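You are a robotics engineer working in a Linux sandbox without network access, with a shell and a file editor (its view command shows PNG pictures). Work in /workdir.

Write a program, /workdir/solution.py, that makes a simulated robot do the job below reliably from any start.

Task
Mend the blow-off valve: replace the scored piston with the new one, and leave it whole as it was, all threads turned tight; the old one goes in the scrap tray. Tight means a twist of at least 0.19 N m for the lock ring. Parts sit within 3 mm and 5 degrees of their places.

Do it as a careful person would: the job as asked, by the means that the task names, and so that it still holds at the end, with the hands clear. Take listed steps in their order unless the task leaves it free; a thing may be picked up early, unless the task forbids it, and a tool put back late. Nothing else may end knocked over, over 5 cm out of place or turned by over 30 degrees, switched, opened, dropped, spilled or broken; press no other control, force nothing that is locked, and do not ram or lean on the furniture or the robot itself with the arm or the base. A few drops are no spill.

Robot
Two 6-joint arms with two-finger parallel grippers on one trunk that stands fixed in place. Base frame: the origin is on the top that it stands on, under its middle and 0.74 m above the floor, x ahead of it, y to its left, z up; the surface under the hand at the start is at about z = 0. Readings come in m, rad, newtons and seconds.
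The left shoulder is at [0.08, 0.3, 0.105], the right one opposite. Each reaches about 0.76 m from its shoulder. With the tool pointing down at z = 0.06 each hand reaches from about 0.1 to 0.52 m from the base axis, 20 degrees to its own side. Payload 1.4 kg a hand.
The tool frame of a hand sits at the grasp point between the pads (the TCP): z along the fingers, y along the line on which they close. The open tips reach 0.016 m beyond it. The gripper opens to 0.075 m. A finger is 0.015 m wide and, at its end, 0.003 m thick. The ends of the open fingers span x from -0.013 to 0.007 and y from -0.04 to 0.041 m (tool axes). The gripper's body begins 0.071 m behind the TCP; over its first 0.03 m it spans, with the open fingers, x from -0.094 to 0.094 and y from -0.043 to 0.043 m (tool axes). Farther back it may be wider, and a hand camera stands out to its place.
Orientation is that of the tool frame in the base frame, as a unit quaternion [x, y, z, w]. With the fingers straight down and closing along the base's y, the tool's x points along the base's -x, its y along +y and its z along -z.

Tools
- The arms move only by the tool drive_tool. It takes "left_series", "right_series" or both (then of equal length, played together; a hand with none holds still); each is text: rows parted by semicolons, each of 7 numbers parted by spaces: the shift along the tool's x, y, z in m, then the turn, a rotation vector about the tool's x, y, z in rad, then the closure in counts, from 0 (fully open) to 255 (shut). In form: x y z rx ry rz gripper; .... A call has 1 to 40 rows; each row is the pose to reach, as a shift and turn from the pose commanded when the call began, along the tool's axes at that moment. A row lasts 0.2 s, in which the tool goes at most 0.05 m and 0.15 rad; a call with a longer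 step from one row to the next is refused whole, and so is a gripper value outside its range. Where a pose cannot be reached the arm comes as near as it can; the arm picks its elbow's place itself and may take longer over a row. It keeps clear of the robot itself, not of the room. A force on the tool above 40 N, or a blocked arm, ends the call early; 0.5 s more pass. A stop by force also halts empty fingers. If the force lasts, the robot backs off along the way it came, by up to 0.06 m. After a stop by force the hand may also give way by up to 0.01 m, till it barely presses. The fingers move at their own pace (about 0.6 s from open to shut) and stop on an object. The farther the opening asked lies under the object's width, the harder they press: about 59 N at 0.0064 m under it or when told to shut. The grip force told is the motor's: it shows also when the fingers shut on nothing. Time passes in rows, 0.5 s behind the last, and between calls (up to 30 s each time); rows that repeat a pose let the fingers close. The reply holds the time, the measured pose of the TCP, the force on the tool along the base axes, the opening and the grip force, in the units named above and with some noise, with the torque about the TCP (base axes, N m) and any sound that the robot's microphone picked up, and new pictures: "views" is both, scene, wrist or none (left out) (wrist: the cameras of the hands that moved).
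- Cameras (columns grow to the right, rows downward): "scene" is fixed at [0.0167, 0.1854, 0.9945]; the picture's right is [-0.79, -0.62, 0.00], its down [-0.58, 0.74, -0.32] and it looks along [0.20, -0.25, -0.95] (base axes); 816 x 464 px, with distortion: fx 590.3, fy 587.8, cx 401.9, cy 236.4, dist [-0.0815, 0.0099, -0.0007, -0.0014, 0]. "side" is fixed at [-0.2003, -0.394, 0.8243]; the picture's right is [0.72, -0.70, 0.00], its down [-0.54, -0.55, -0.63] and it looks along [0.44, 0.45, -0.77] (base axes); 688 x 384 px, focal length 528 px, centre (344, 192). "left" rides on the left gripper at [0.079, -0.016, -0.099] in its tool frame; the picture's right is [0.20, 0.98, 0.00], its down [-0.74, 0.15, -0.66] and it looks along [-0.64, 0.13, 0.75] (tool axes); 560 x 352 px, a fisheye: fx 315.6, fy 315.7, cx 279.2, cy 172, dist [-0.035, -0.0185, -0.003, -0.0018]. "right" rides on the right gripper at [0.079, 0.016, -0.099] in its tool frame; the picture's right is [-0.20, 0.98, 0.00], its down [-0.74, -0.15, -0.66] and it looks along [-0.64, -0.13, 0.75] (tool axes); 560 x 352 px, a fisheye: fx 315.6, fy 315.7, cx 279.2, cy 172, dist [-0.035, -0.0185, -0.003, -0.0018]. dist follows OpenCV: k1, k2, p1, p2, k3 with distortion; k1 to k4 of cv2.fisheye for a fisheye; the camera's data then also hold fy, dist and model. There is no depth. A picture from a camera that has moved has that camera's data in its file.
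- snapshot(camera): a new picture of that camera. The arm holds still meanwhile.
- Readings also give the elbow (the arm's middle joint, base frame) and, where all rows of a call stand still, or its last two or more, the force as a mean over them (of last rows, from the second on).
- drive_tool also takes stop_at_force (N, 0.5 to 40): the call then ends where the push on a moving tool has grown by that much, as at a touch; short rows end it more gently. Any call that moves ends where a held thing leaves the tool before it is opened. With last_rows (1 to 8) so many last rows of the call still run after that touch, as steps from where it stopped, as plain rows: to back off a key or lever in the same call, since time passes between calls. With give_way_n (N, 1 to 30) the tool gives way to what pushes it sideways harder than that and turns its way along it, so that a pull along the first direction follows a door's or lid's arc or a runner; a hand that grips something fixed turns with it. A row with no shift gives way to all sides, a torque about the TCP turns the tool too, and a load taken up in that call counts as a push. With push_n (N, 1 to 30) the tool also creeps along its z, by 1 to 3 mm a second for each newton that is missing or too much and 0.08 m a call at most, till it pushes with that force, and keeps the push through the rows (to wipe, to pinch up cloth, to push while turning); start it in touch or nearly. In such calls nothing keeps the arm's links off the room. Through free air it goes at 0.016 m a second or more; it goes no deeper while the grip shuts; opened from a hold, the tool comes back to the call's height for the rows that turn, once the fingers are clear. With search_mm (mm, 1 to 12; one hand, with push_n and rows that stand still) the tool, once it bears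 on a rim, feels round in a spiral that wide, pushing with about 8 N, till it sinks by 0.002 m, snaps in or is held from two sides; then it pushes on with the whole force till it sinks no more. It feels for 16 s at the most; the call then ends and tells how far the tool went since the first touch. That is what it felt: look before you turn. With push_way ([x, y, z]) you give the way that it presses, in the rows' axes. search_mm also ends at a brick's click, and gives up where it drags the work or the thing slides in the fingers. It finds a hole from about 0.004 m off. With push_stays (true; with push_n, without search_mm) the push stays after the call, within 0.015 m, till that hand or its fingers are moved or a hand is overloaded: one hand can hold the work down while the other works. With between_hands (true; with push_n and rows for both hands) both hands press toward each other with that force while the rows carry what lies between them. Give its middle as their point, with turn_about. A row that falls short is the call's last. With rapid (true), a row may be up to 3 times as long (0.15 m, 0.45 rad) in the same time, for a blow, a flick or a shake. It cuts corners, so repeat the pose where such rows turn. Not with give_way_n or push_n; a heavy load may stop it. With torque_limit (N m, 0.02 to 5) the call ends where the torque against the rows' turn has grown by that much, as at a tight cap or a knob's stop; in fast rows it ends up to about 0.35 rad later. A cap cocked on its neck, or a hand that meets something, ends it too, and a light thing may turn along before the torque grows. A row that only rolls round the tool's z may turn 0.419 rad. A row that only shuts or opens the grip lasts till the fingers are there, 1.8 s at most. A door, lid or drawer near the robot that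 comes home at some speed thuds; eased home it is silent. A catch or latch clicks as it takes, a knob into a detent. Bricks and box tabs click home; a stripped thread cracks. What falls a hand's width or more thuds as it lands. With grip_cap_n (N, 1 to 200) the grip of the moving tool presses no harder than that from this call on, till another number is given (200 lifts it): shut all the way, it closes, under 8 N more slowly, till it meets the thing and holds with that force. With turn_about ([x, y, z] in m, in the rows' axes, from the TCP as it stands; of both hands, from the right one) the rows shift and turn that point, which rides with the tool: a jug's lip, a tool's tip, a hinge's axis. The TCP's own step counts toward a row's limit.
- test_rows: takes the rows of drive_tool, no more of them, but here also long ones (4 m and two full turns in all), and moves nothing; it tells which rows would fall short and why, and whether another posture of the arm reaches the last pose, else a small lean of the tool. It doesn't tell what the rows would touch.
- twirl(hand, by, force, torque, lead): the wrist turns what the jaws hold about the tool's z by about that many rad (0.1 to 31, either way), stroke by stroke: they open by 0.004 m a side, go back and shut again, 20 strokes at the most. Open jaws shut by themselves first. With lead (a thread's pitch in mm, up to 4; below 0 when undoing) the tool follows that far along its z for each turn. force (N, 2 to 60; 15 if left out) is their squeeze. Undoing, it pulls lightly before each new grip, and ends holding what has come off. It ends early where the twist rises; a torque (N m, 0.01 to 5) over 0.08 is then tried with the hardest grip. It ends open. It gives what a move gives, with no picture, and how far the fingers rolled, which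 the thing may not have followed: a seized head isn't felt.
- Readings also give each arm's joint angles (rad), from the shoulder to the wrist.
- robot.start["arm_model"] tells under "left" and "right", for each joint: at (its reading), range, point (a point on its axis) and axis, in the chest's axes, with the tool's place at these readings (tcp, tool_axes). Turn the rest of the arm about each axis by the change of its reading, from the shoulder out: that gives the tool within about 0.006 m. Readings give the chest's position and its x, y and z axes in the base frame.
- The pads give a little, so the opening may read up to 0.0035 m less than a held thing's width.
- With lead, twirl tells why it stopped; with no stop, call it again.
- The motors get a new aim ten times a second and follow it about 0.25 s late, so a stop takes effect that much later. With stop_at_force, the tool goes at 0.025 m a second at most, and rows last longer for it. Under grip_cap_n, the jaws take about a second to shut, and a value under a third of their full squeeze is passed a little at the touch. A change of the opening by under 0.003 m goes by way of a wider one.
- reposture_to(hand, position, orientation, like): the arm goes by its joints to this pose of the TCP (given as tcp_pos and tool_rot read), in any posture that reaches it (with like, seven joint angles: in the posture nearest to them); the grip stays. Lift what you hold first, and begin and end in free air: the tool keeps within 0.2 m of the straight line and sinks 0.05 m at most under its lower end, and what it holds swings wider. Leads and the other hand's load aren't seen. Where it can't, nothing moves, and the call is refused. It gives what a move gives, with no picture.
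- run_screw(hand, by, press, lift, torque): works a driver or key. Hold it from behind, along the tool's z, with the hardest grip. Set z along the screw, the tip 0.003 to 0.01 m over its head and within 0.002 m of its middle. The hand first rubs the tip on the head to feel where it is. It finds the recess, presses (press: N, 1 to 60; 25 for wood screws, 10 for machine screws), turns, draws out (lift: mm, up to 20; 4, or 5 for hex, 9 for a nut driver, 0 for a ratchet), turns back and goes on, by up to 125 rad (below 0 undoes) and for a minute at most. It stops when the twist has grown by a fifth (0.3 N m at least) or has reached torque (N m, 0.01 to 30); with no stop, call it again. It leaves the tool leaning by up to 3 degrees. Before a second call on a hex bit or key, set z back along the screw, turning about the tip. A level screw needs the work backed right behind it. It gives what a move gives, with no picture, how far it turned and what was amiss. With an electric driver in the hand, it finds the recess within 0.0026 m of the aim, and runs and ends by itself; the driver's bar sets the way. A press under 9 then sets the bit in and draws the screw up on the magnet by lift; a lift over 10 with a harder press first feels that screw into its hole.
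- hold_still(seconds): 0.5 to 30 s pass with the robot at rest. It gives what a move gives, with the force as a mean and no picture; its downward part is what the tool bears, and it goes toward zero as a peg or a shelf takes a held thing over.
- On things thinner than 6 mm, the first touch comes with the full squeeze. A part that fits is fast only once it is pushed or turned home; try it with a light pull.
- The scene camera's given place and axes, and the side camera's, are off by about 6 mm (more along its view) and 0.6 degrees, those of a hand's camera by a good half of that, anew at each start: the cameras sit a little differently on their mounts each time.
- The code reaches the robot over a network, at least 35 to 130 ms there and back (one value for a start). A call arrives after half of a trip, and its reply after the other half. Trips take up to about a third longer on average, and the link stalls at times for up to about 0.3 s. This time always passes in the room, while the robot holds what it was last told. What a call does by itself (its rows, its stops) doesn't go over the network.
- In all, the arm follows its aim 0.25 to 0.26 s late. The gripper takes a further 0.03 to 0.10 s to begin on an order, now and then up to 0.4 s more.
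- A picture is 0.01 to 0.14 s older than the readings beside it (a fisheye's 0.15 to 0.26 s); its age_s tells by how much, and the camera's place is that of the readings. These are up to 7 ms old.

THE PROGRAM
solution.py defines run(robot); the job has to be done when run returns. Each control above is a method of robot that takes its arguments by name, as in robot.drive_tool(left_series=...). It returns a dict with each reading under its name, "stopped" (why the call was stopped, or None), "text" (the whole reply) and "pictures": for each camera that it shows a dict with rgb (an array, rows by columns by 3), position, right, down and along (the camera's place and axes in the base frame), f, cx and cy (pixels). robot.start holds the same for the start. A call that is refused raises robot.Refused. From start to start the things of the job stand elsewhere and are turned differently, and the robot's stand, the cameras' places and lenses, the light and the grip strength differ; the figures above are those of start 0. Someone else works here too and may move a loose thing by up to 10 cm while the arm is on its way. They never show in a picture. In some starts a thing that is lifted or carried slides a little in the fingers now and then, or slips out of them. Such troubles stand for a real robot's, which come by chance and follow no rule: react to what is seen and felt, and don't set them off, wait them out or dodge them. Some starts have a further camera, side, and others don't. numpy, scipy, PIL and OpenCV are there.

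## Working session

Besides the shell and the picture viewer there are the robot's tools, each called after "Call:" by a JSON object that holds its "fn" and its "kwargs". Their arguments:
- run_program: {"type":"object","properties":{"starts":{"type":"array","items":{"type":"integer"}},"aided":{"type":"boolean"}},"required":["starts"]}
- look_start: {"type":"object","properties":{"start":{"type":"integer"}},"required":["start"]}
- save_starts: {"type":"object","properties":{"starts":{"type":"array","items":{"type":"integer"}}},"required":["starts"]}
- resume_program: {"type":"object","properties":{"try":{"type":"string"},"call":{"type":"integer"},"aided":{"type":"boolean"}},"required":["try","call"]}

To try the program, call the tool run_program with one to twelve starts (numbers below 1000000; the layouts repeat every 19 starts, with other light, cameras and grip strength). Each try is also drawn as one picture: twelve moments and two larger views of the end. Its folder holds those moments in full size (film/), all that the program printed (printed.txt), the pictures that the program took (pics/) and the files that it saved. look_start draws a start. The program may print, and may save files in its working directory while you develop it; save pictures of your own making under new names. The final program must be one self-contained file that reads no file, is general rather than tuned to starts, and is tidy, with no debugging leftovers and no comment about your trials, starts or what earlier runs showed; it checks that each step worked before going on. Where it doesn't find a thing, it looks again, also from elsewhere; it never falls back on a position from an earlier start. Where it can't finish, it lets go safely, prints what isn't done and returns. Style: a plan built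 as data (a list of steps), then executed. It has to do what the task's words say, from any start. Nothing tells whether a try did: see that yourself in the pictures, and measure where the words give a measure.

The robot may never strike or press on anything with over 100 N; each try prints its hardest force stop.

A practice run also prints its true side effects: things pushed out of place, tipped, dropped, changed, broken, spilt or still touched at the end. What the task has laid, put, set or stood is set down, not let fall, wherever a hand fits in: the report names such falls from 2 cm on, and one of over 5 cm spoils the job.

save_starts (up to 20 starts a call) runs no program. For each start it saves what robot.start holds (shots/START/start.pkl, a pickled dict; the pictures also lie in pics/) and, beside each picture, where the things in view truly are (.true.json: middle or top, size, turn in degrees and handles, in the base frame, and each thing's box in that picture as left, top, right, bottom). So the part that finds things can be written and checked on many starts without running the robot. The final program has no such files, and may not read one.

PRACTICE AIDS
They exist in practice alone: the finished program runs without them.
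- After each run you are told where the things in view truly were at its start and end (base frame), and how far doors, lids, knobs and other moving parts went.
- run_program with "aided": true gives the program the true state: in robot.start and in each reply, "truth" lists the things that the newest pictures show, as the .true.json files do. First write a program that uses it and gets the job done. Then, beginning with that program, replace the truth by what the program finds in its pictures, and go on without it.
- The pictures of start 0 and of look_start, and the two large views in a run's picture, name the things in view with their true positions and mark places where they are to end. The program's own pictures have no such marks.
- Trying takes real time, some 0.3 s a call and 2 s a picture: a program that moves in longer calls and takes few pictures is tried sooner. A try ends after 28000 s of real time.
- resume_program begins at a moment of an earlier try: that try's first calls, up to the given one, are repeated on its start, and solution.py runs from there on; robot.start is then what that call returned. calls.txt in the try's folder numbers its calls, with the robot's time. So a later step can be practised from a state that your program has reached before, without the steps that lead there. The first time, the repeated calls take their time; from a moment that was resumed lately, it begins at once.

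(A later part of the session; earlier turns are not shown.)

View /workdir/v/all.png

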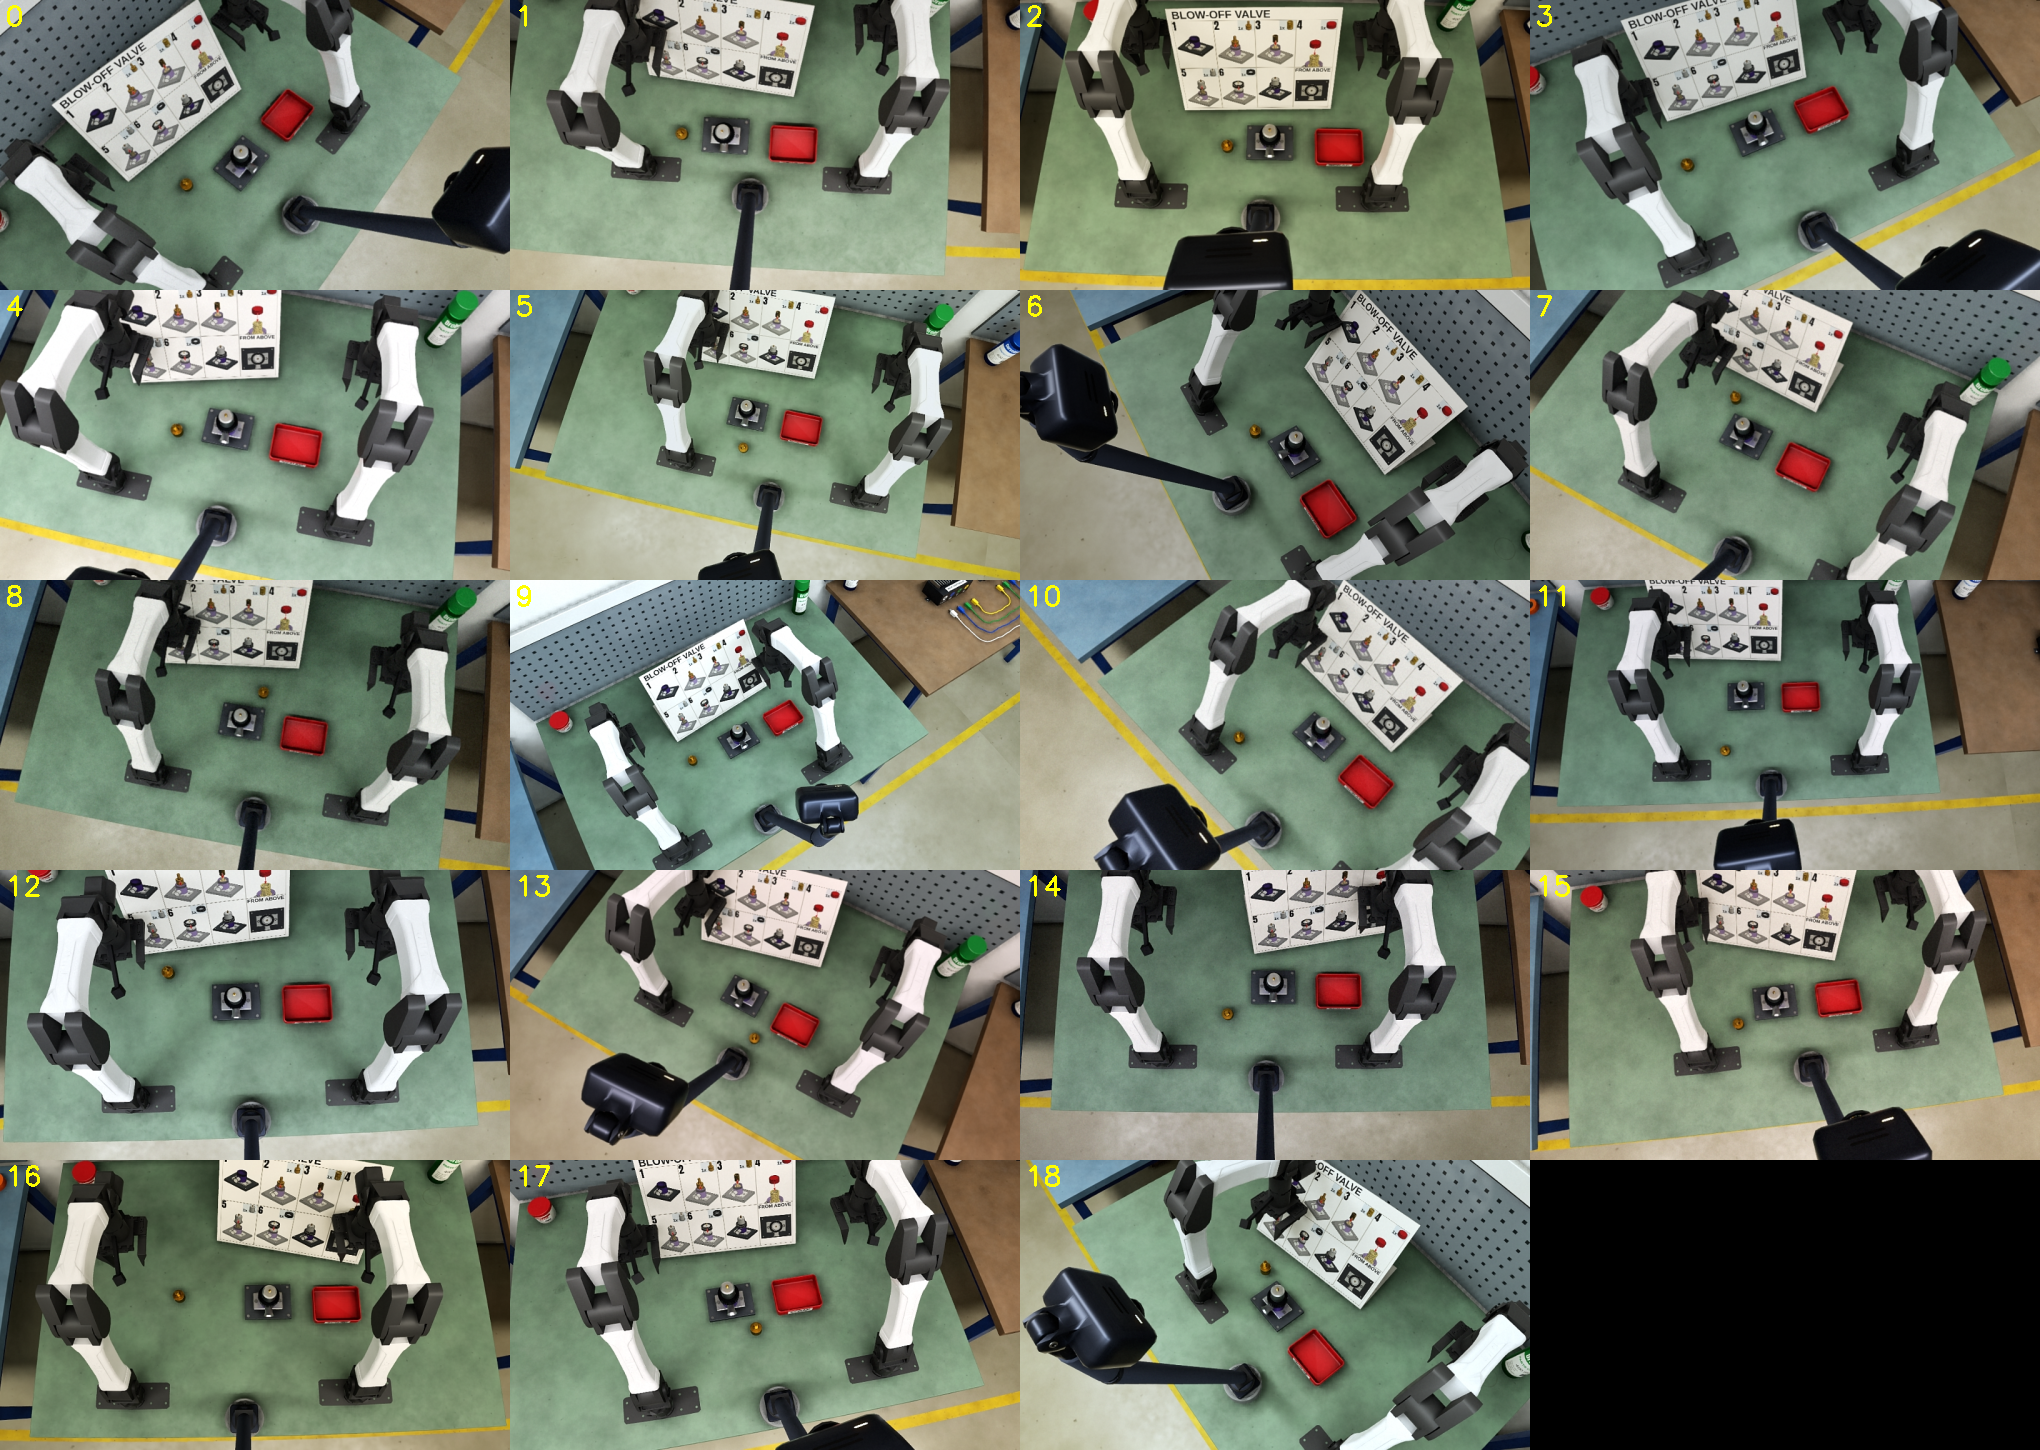

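View /workdir/v/leaf.png

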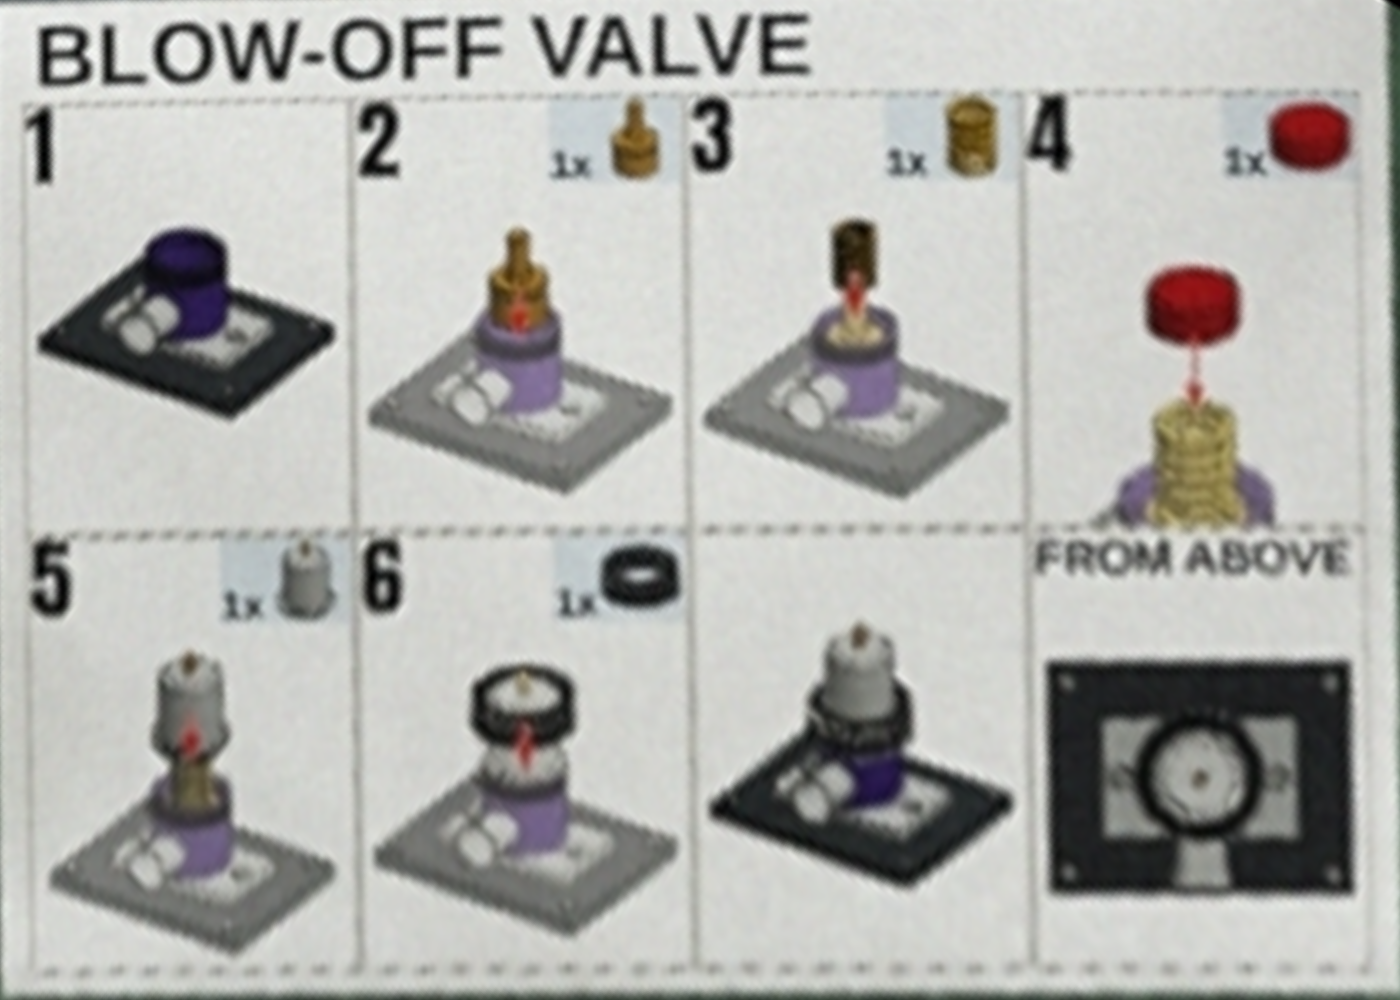

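```bash
cd /workdir && cat > kin.py <<'E'
import numpy as np, pickle
from scipy.spatial.transform import Rotation as Rot
from scipy.optimize import least_squares
class Kin:
    def __init__(s,m,chest=(0,0,0.105)):
        s.at=np.array(m['at']); s.rng=np.array(m['range']); s.pt=np.array(m['point'])+chest; s.ax=np.array(m['axis'])
        s.tcp=np.array(m['tcp'])+chest; s.R=Rot.from_matrix(np.array(m['tool_axes']).T).as_matrix()
        s.idx=[i for i in range(7) if np.linalg.norm(s.ax[i])>0.5]
    def fk(s,q):
        R=np.eye(3);t=np.zeros(3)
        for i in s.idx:
            r=Rot.from_rotvec(s.ax[i]/np.linalg.norm(s.ax[i])*(q[i]-s.at[i])).as_matrix()
            t=t+R@(s.pt[i]-r@s.pt[i]);R=R@r
        return R@s.tcp+t,R@s.R
    def ik(s,p,R,q0=None,lim=True):
        q=(s.at if q0 is None else q0).copy()
        def f(x):
            q[s.idx]=x;a,b=s.fk(q);return np.r_[a-p,0.2*Rot.from_matrix(b@R.T).as_rotvec()]
        b=(s.rng[s.idx,0],s.rng[s.idx,1]) if lim else (-np.inf,np.inf)
        r=least_squares(f,q[s.idx],bounds=b);q[s.idx]=r.x
        return q,np.linalg.norm(r.fun)
def down(yaw):
    return Rot.from_euler('z',yaw).as_matrix()@np.diag([-1.,1,-1])
if __name__=='__main__':
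    d=pickle.load(open('shots/0/start.pkl','rb'))
    for h in ['left','right']:
        k=Kin(d['arm_model'][h])
        print(k.fk(k.at))
    k=Kin(d['arm_model']['left'])
    np.set_printoptions(precision=2,suppress=True,linewidth=200)
    for z in [0.02,0.06,0.1,0.13,0.16,0.19,0.22]:
        print('z',z,' '.join('%.2f:%5.2f'%(r,k.ik(np.array([0.06+r,0.3,z]),down(0),lim=False)[0][4]) for r in np.arange(0.08,0.56,0.04)))
    for r in np.arange(0.08,0.56,0.04): print(r,k.ik(np.array([0.06+r,0.3,0.06]),down(0),lim=False))
    for h in ['left','right']:
        k=Kin(d['arm_model'][h])
        for y in [-1,0,1]: print(h,y,k.ik(np.array([0.26,0.0,0.06]),down(y),lim=False))
E
python3 kin.py
```

```text
(array([0.398 , 0.2962, 0.11  ]), array([[-0.99980503,  0.00129173, -0.01970389],
       [ 0.00140797,  0.99998168, -0.00588653],
       [ 0.01969592, -0.00591313, -0.99978853]]))
(array([ 0.3971, -0.2969,  0.1185]), array([[-9.99254288e-01, -8.72395884e-04, -3.86018993e-02],
       [-1.02876664e-03,  9.99991346e-01,  4.03117851e-03],
       [ 3.85980484e-02,  4.06788476e-03, -9.99246538e-01]]))
z 0.02 0.08: 1.05 0.12: 0.95 0.16: 0.90 0.20: 0.88 0.24: 0.89 0.28: 0.93 0.32: 0.98 0.36: 1.06 0.40: 1.16 0.44: 1.32 0.48: 1.61 0.52: 1.51
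z 0.06 0.08: 1.24 0.12: 1.14 0.16: 1.08 0.20: 1.06 0.24: 1.06 0.28: 1.08 0.32: 1.13 0.36: 1.20 0.40: 1.31 0.44: 1.50 0.48: 1.65 0.52: 1.55
z 0.1 0.08: 1.40 0.12: 1.31 0.16: 1.25 0.20: 1.22 0.24: 1.22 0.28: 1.24 0.32: 1.28 0.36: 1.36 0.40: 1.48 0.44: 1.79 0.48: 1.69 0.52: 1.59
z 0.13 0.08: 1.51 0.12: 1.43 0.16: 1.37 0.20: 1.34 0.24: 1.34 0.28: 1.36 0.32: 1.40 0.36: 1.48 0.40: 1.63 0.44: 1.82 0.48: 1.71 0.52: 1.61
z 0.16 0.08: 1.61 0.12: 1.54 0.16: 1.49 0.20: 1.46 0.24: 1.46 0.28: 1.48 0.32: 1.53 0.36: 1.62 0.40: 1.94 0.44: 1.84 0.48: 1.73 0.52: 1.62
z 0.19 0.08: 1.72 0.12: 1.65 0.16: 1.60 0.20: 1.58 0.24: 1.58 0.28: 1.61 0.32: 1.67 0.36: 1.80 0.40: 1.96 0.44: 1.85 0.48: 1.75 0.52: 1.63
z 0.22 0.08: 1.82 0.12: 1.76 0.16: 1.72 0.20: 1.70 0.24: 1.71 0.28: 1.74 0.32: 1.83 0.36: 2.07 0.40: 1.97 0.44: 1.86 0.48: 1.75 0.52: 1.64
0.08 (array([ 0.  , -0.59,  0.  ,  2.5 ,  1.24,  1.57,  0.  ]), np.float64(4.300974513717259e-11))
0.12 (array([ 0.  , -0.4 ,  0.  ,  2.4 ,  1.14,  1.57,  0.  ]), np.float64(4.282426978284786e-10))
0.15999999999999998 (array([ 0.  , -0.23,  0.  ,  2.29,  1.08,  1.57,  0.  ]), np.float64(7.21529922256319e-14))
0.19999999999999998 (array([ 0.  , -0.07,  0.  ,  2.16,  1.06,  1.57,  0.  ]), np.float64(1.720203860507065e-09))
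0.24 (array([0.  , 0.08, 0.  , 2.  , 1.06, 1.57, 0.  ]), np.float64(7.710185134273017e-12))
0.27999999999999997 (array([0.  , 0.23, 0.  , 1.83, 1.08, 1.57, 0.  ]), np.float64(7.621595054275795e-14))
0.31999999999999995 (array([0.  , 0.38, 0.  , 1.64, 1.13, 1.57, 0.  ]), np.float64(2.6403471999292188e-08))
0.36 (array([0.  , 0.53, 0.  , 1.41, 1.2 , 1.57, 0.  ]), np.float64(2.927429234243892e-09))
0.39999999999999997 (array([0.  , 0.71, 0.  , 1.12, 1.31, 1.57, 0.  ]), np.float64(2.5555654529758025e-13))
0.43999999999999995 (array([0.  , 0.95, 0.  , 0.69, 1.5 , 1.57, 0.  ]), np.float64(1.2459828358536336e-12))
0.4799999999999999 (array([0.  , 1.19, 0.  , 0.24, 1.65, 1.57, 0.  ]), np.float64(0.016655878581746764))
0.5199999999999999 (array([0.  , 1.2 , 0.  , 0.24, 1.55, 1.57, 0.  ]), np.float64(0.04167785917662242))
left -1 (array([ 0.98,  0.53,  0.  ,  1.4 ,  1.2 ,  1.57, -0.02]), np.float64(1.7282767418803305e-14))
left 0 (array([0.89, 0.46, 0.  , 1.51, 1.17, 1.57, 0.89]), np.float64(2.1600254353346864e-08))
left 1 (array([0.87, 0.31, 0.  , 1.73, 1.1 , 1.57, 1.87]), np.float64(3.4898797058733242e-09))
right -1 (array([0.87, 0.31, 0.  , 1.73, 1.1 , 1.57, 1.87]), np.float64(9.528948134368071e-09))
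right 0 (array([0.89, 0.46, 0.  , 1.51, 1.17, 1.57, 0.89]), np.float64(5.002472227174732e-15))
right 1 (array([ 0.98,  0.53,  0.  ,  1.4 ,  1.2 ,  1.57, -0.02]), np.float64(6.313706990002524e-14))
```

```bash
cd /workdir && cat > lib0.py <<'E'
import numpy as np, pickle, os
from scipy.spatial.transform import Rotation as Rot
np.set_printoptions(precision=4,suppress=True,linewidth=200)
def down(yaw,pitch=0.0):
    return Rot.from_euler('z',yaw).as_matrix()@Rot.from_euler('y',pitch).as_matrix()@np.diag([-1.,1,-1])
class Bot:
    def __init__(s,robot):
        s.r=robot; s.last=robot.start; s.grip={'left':0,'right':0}; s.log=[]
    def pose(s,h):
        return np.array(s.last[h+'_tcp_pos']),Rot.from_quat(s.last[h+'_tool_rot']).as_matrix()
    def note(s,name,kw,res):
        s.log.append((name,kw,res))
        if 'left_tcp_pos' in res or 'right_tcp_pos' in res: s.last={**s.last,**res}
        return res
    def call(s,name,**kw):
        return s.note(name,kw,getattr(s.r,name)(**kw))
    def show(s,h,tag=''):
        p,R=s.pose(h); L=s.last
        print(tag,'t',L['time_s'],h,p,'z',R[:,2],'yaw %.1f'%np.degrees(np.arctan2(-R[1,0],-R[0,0])),'F',L[h+'_wrist_force'],'T',L[h+'_ft_torque'],'w',L[h+'_width'],L[h+'_finger_force'],L['stopped'])
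    def rel(s,h,dp,dr=(0,0,0),grip=None,v=0.03,w=0.12,hold=0,**kw):
        p,R=s.pose(h)
        if grip is not None: s.grip[h]=grip
        a=R.T@np.array(dp,float); b=R.T@np.array(dr,float)
        n=int(min(40-hold,max(1,np.ceil(np.linalg.norm(a)/v),np.ceil(np.linalg.norm(b)/w))))
        rows=[np.r_[a*t,b*t] for t in list(np.arange(1,n+1)/n)+[1]*hold]
        txt=';'.join(' '.join('%.5f'%x for x in r)+' %d'%s.grip[h] for r in rows)
        return s.call('drive_tool',**{h+'_series':txt},**kw)
    def go(s,h,p1,R1,it=1,**kw):
        for i in range(it):
            p,R=s.pose(h)
            r=s.rel(h,np.array(p1)-p,Rot.from_matrix(R1@R.T).as_rotvec(),**kw)
            s.show(h,'go%d'%i)
        return r
    def snap(s,c):
        return s.call('snapshot',camera=c)
    def save(s):
        pickle.dump((s.r.start,s.log),open('log.pkl','wb'))
E
cat lib0.py - > solution.py <<'E'
def run(robot):
    b=Bot(robot)
    print(os.getcwd(),os.listdir('.'))
    T={t['name']:t for t in robot.start['truth']}
    V=np.array(T['lock ring']['centre']);V[2]=0
    h='right'
    print(b.call('test_rows',right_series='0 0 -0.3 0 0 0 0')['text'])
    r=b.rel(h,[-0.1,0,0.03]); print(r['text']); print(r.keys())
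    yaw=np.radians(60)
    u=np.array([np.cos(yaw),np.sin(yaw),0])
    b.go(h,V-0.08*u+[0,0,0.155],down(yaw),it=3); print(b.snap(h)['text'])
    b.go(h,V+[0,0,0.155],down(yaw),it=3); b.snap(h); b.snap('scene');b.snap('side')
    b.go(h,V+[0,0,0.125],down(yaw),it=3); b.snap(h)
    b.go(h,V+[0,0,0.10],down(yaw),it=3); b.snap(h)
    b.go(h,V+[0,0,0.075],down(yaw),it=3); b.snap(h); b.snap('scene');b.snap('side')
    h='left'
    b.go(h,[0.25,0.25,0.12],down(-1.2),it=1)
    b.go(h,[0.2,0.2,0.12],down(-1.57,-0.8),it=1); b.snap(h)
    b.go(h,[0.2,0.12,0.07],down(-1.57,-1.2),it=1); b.snap(h)
    b.save()
E
```

```text
(no output)
```

Call:
{"fn": "run_program", "kwargs": {"starts": [0], "aided": true}}

```text
start 0: the program ran to its end; ended at 24 s after 31 calls; force stops 0; side effects: none; picture: runs/002_start0/film.png
truly, at the start (base frame, m): new piston middle [0.289, 0.124, 0.027], turned 101.0 degrees; valve dome middle [0.215, -0.02, 0.088], turned -90.0 degrees; lock ring middle [0.215, -0.02, 0.062], turned -90.0 degrees; scrap top [0.2, -0.21, 0.004], turned -90.0 degrees; scrap tray middle [0.2, -0.21, 0.015], turned -90.0 degrees; leaflet middle [0.487, -0.004, 0.133], turned -99.0 degrees; sealed tub middle [0.63, 0.53, 0.025], turned -104.0 degrees; aerosol can middle [0.63, -0.58, 0.098], turned -76.0 degrees
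truly, at the end (base frame, m): new piston middle [0.289, 0.124, 0.027], turned 101.0 degrees; valve dome middle [0.215, -0.02, 0.088], turned -90.0 degrees; lock ring middle [0.215, -0.02, 0.062], turned -90.0 degrees; scrap top [0.2, -0.21, 0.004], turned -90.0 degrees; scrap tray middle [0.2, -0.21, 0.015], turned -90.0 degrees; leaflet middle [0.487, -0.004, 0.133], turned -99.0 degrees
s', 'truth', 'pictures'])
go0 t 3.9 right [ 0.1758 -0.0898  0.1562] z [-0.0082  0.0022 -1.    ] yaw 59.5 F [2.9, 0.0, 1.1] T [0.01, 0.06, 0.05] w 0.075 0.1 None
go1 t 4.7 right [ 0.1741 -0.0887  0.1559] z [-0.0017 -0.001  -1.    ] yaw 60.2 F [-0.1, -1.8, -1.4] T [0.01, 0.02, -0.05] w 0.075 0.1 None
go2 t 5.8 right [ 0.176  -0.0899  0.1546] z [ 0.0037 -0.0025 -1.    ] yaw 60.0 F [-2.6, -1.7, -2.1] T [-0.04, -0.04, -0.06] w 0.075 0.1 None
taken
go0 t 7.1 right [ 0.2123 -0.021   0.1543] z [ 0.0045  0.0003 -1.    ] yaw 60.3 F [-5.1, -8.5, -5.2] T [0.12, -0.07, -0.02] w 0.075 0.0 None
go1 t 7.9 right [ 0.2161 -0.0188  0.1548] z [ 0.0052  0.003  -1.    ] yaw 60.3 F [-1.8, -1.9, -1.5] T [0.03, -0.01, -0.05] w 0.075 0.1 None
go2 t 8.7 right [ 0.2157 -0.019   0.1552] z [ 0.0035  0.002  -1.    ] yaw 60.0 F [-0.7, -1.1, -0.8] T [0.01, -0.05, 0.01] w 0.075 0.0 None
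go0 t 10.0 right [ 0.2147 -0.0203  0.1253] z [-0.0091 -0.0122 -0.9999] yaw 59.9 F [3.3, 9.9, 2.8] T [-0.11, 0.05, -0.07] w 0.075 0.1 None
go1 t 10.8 right [ 0.2148 -0.0199  0.1233] z [-0.0045 -0.0003 -1.    ] yaw 60.0 F [4.7, 8.6, 1.9] T [-0.12, 0.0, -0.1] w 0.075 0.1 None
go2 t 11.6 right [ 0.2148 -0.02    0.1237] z [-0.0045 -0.0003 -1.    ] yaw 60.0 F [-0.6, 0.0, -0.8] T [0.02, 0.01, 0.0] w 0.075 0.0 None
go0 t 12.6 right [ 0.2144 -0.0182  0.1017] z [ 0.0032  0.0065 -1.    ] yaw 59.8 F [3.0, 4.4, 1.2] T [-0.07, 0.12, 0.08] w 0.075 0.0 None
go1 t 13.4 right [ 0.215  -0.0201  0.0994] z [-0.001   0.0017 -1.    ] yaw 59.8 F [1.1, 5.8, 1.8] T [-0.07, 0.04, -0.11] w 0.075 0.1 None
go2 t 14.3 right [ 0.2135 -0.0205  0.0996] z [-0.0017 -0.001  -1.    ] yaw 60.4 F [3.4, 3.9, 0.0] T [-0.02, 0.07, 0.02] w 0.075 0.0 None
go0 t 15.2 right [ 0.2156 -0.0185  0.0798] z [ 0.0039  0.0092 -1.    ] yaw 60.1 F [1.8, 4.4, 2.7] T [-0.05, 0.04, 0.0] w 0.075 0.1 None
go1 t 16.0 right [ 0.2158 -0.0201  0.0748] z [ 0.0035  0.002  -1.    ] yaw 59.7 F [0.4, -0.3, 1.1] T [0.0, 0.06, 0.04] w 0.075 0.1 None
go2 t 16.8 right [ 0.2157 -0.0206  0.0736] z [ 0.002  -0.0035 -1.    ] yaw 59.9 F [0.2, 1.0, 1.1] T [0.0, -0.04, 0.01] w 0.075 0.0 None
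go0 t 19.8 left [0.2515 0.25   0.1199] z [ 0.0005 -0.0028 -1.    ] yaw -68.2 F [4.5, -3.5, 1.8] T [-0.02, -0.1, 0.1] w 0.075 0.1 None
go0 t 21.9 left [0.1989 0.2005 0.1205] z [ 0.0021 -0.7147 -0.6994] yaw -90.2 F [0.7, -3.2, -2.0] T [0.12, -0.09, 0.07] w 0.075 0.1 None
go0 t 23.5 left [0.2017 0.1202 0.0703] z [ 0.0027 -0.9286 -0.3712] yaw -90.5 F [4.9, 2.7, 1.6] T [0.06, -0.02, 0.0] w 0.075 0.1 None
```

```bash
cd /workdir && ls -R runs/002_start0 | head -80; head -c 3000 runs/002_start0/printed.txt; head -8 runs/002_start0/calls.txt
```

```text
runs/002_start0:
calls.txt
film
film.png
log.pkl
pics
printed.txt
solution.py

runs/002_start0/film:
00_0s.png
01_6s.png
02_6s.png
03_9s.png
04_9s.png
05_14s.png
06_14s.png
07_17s.png
08_17s.png
09_22s.png
10_22s.png
11_24s.png

runs/002_start0/pics:
000_left.json
000_left.png
000_right.json
000_right.png
000_scene.json
000_scene.png
000_side.json
000_side.png
007_right.json
007_right.png
011_right.json
011_right.png
012_scene.json
012_scene.png
013_side.json
013_side.png
017_right.json
017_right.png
022_right.json
022_right.png
026_right.json
026_right.png
027_scene.json
027_scene.png
028_side.json
028_side.png
031_left.json
031_left.png
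034_left.json
034_left.png
/workdir/runs/002_start0 ['.link', 'solution.py', 'printed.txt', 'pics']
right hand would fall short: row 1 (row 1: joint 4 at its end (1 is at the shoulder); short by 0.276 m and 0.0 rad; no clear posture reaches the last pose from here)
time_s: 1.5
left_tcp_pos: [0.3981, 0.296, 0.11]
left_tool_rot: [0.001, 1.0, -0.003, -0.009]
left_wrist_force: [-1.1, -1.0, 0.3]
left_ft_torque: [0.01, -0.01, 0.0]
left_width: 0.075
left_finger_force: 0.0
left_joint angles: [0.009, 0.449, 0.0, 1.337, 1.375, 1.564, 0.005]
left_elbow: [0.1948, 0.2989, 0.3431]
right_tcp_pos: [0.2974, -0.2973, 0.1485]
right_tool_rot: [-0.001, 1.0, 0.002, -0.017]
right_wrist_force: [3.4, -1.1, 1.8]
right_ft_torque: [0.03, 0.0, -0.04]
right_width: 0.075
right_finger_force: 0.0
right_joint angles: [0.007, 0.07, 0.0, 1.667, 1.44, 1.566, 0.005]
right_elbow: [0.0981, -0.3, 0.3678]
right joints allow a turn about the tool's z of: [2.094, -2.094]
chest position: [0.0001, -0.0, 0.1051]
chest axes: [[1.0, 0.0, 0.0], [0.0, 1.0, 0.0], [0.0, 0.0, 1.0]]
dict_keys(['stopped', 'text', 'time_s', 'left_tcp_pos', 'left_tool_rot', 'left_wrist_force', 'left_ft_torque', 'left_width', 'left_finger_force', 'left_joint angles', 'left_elbow', 'right_tcp_pos', 'right_tool_rot', 'right_wrist_force', 'right_ft_torque', 'right_width', 'right_finger_force', 'right_joint angles', 'right_elbow', "right joints allow a turn about the tool's z of", 'chest position', 'chest axes', 'truth', 'pictures'])
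go0 t 3.9 right [ 0.1758 -0.0898  0.1562] z [-0.0082  0.0022 -1.    ] yaw 59.5 F [2.9, 0.0, 1.1] T [0.01, 0.06, 0.05] w 0.075 0.1 None
go1 t 4.7 right [ 0.1741 -0.0887  0.1559] z [-0.0017 -0.001  -1.    ] yaw 60.2 F [-0.1, -1.8, -1.4] T [0.01, 0.02, -0.05] w 0.075 0.1 None
go2 t 5.8 right [ 0.176  -0.0899  0.1546] z [ 0.0037 -0.0025 -1.    ] yaw 60.0 F [-2.6, -1.7, -2.1] T [-0.04, -0.04, -0.06] w 0.075 0.1 None
taken
go0 t 7.1 right [ 0.2123 -0.021   0.1543] z [ 0.0045  0.0003 -1.    ] yaw 60.3 F [-5.1, -8.5, -5.2] T [0.12, -0.07, -0.02] w 0.075 0.0 None
go1 t 7.9 right [ 0.2161 -0.0188  0.1548] z [ 0.0052  0.003  -1.    ] yaw 60.3 F [-1.8, -1.9, -1.5] T [0.03, -0.01, -0.05] w 0.075 0.1 None
go2 t 8.7 right [ 0.2157 -0.019   0.1552] z [ 0.0035  0.002  -1.    ] yaw 60.0 F [-0.7, -1.1, -0.8] T [0.01, -0.05, 0.01] w 0.075 0.0 None
go0 t 10.0 right [ 0.2147 -0.0203  0.1253] z [-0.0091 -0.0122 -0.9999] yaw 59.9 F [3.3, 9.9, 2.8] T [-0.11, 0.05, -0.07] w 0.075 0.1 None
go1 t 10.8 right [ 0.2148 -0.0199  0.1233] z [-0.0045 -0.0003 -1.    ] yaw 60.0 F [4.7, 8.6, 1.9] T [-0.12, 0.0, -0.1] w 0.075 0.1 None
go2 t 11.6 right [ 0.2148 -0.02    0.1237] z [-0.0045 -0.0003 -1.    ] yaw 60.0 F [-0.6, 0.0, -0.8] T [0.02, 0.01, 0.0] w 0.075 0.0 None
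go0 t 12.6 right [ 0.2144 -0.0182  0.1017] z [ 0.0032  0.0065 -1.    ] yaw 59.8 F [3.0, 4.4, 1.2] T [-0.07, 0.12, 0.08] w 0.075 0.0 None
go1 t 13.4 right [ 0.215  -0.0201  0.0994] z [-0.001   0.0017 -1.    ] yaw 59.8 F [1.1, 5.8, 1.8] T [-0.07, 0.04, -0.11] w 0.075 0.1 None
go2 t 14.3 right [ 0.1 0.1 s test_rows
2 1.5 s drive_tool
3 3.9 s drive_tool
4 4.7 s drive_tool
5 5.8 s drive_tool
6 5.9 s snapshot
7 7.1 s drive_tool
8 7.9 s drive_tool
```

View /workdir/runs/002_start0/film.png

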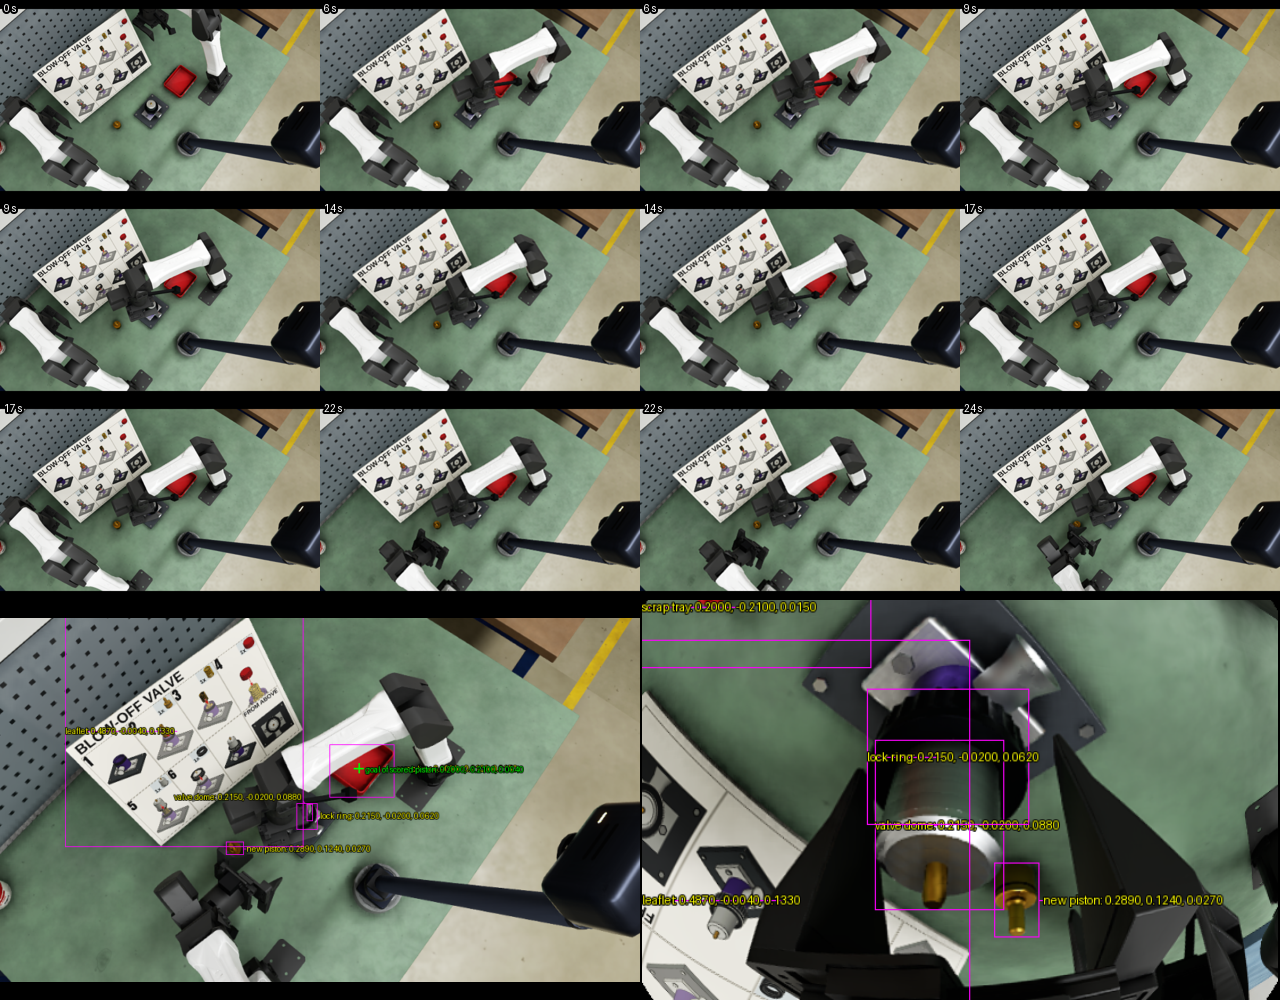

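```bash
cd /workdir && cat > mont.py <<'E'
import sys,cv2,numpy as np,glob,os
def mont(files,out,cols=2,scale=1.5,rot=True):
    ims=[]
    for f in files:
        im=cv2.imread(f) if isinstance(f,str) else f
        if isinstance(f,str) and rot and ('left' in f or 'right' in f): im=im[::-1,::-1].copy()
        im=cv2.resize(im,(int(560*scale),int(352*scale)),interpolation=cv2.INTER_CUBIC)
        if isinstance(f,str): cv2.putText(im,os.path.basename(f)[:-4],(5,20),0,0.6,(0,255,255),2)
        ims.append(im)
    while len(ims)%cols: ims.append(ims[0]*0)
    cv2.imwrite(out,np.vstack([np.hstack(ims[i:i+cols]) for i in range(0,len(ims),cols)]))
if __name__=='__main__':
    d=sys.argv[1]; cols=int(sys.argv[2]); sc=float(sys.argv[3])
    fs=[]
    for p in sys.argv[4:]: fs+=sorted(glob.glob(f'{d}/pics/{p}*.png'))
    mont(fs,'v/m.png',cols,sc)
E
python3 mont.py runs/002_start0 2 1.7 007 011 017 026 031 034
```

```text
(no output)
```

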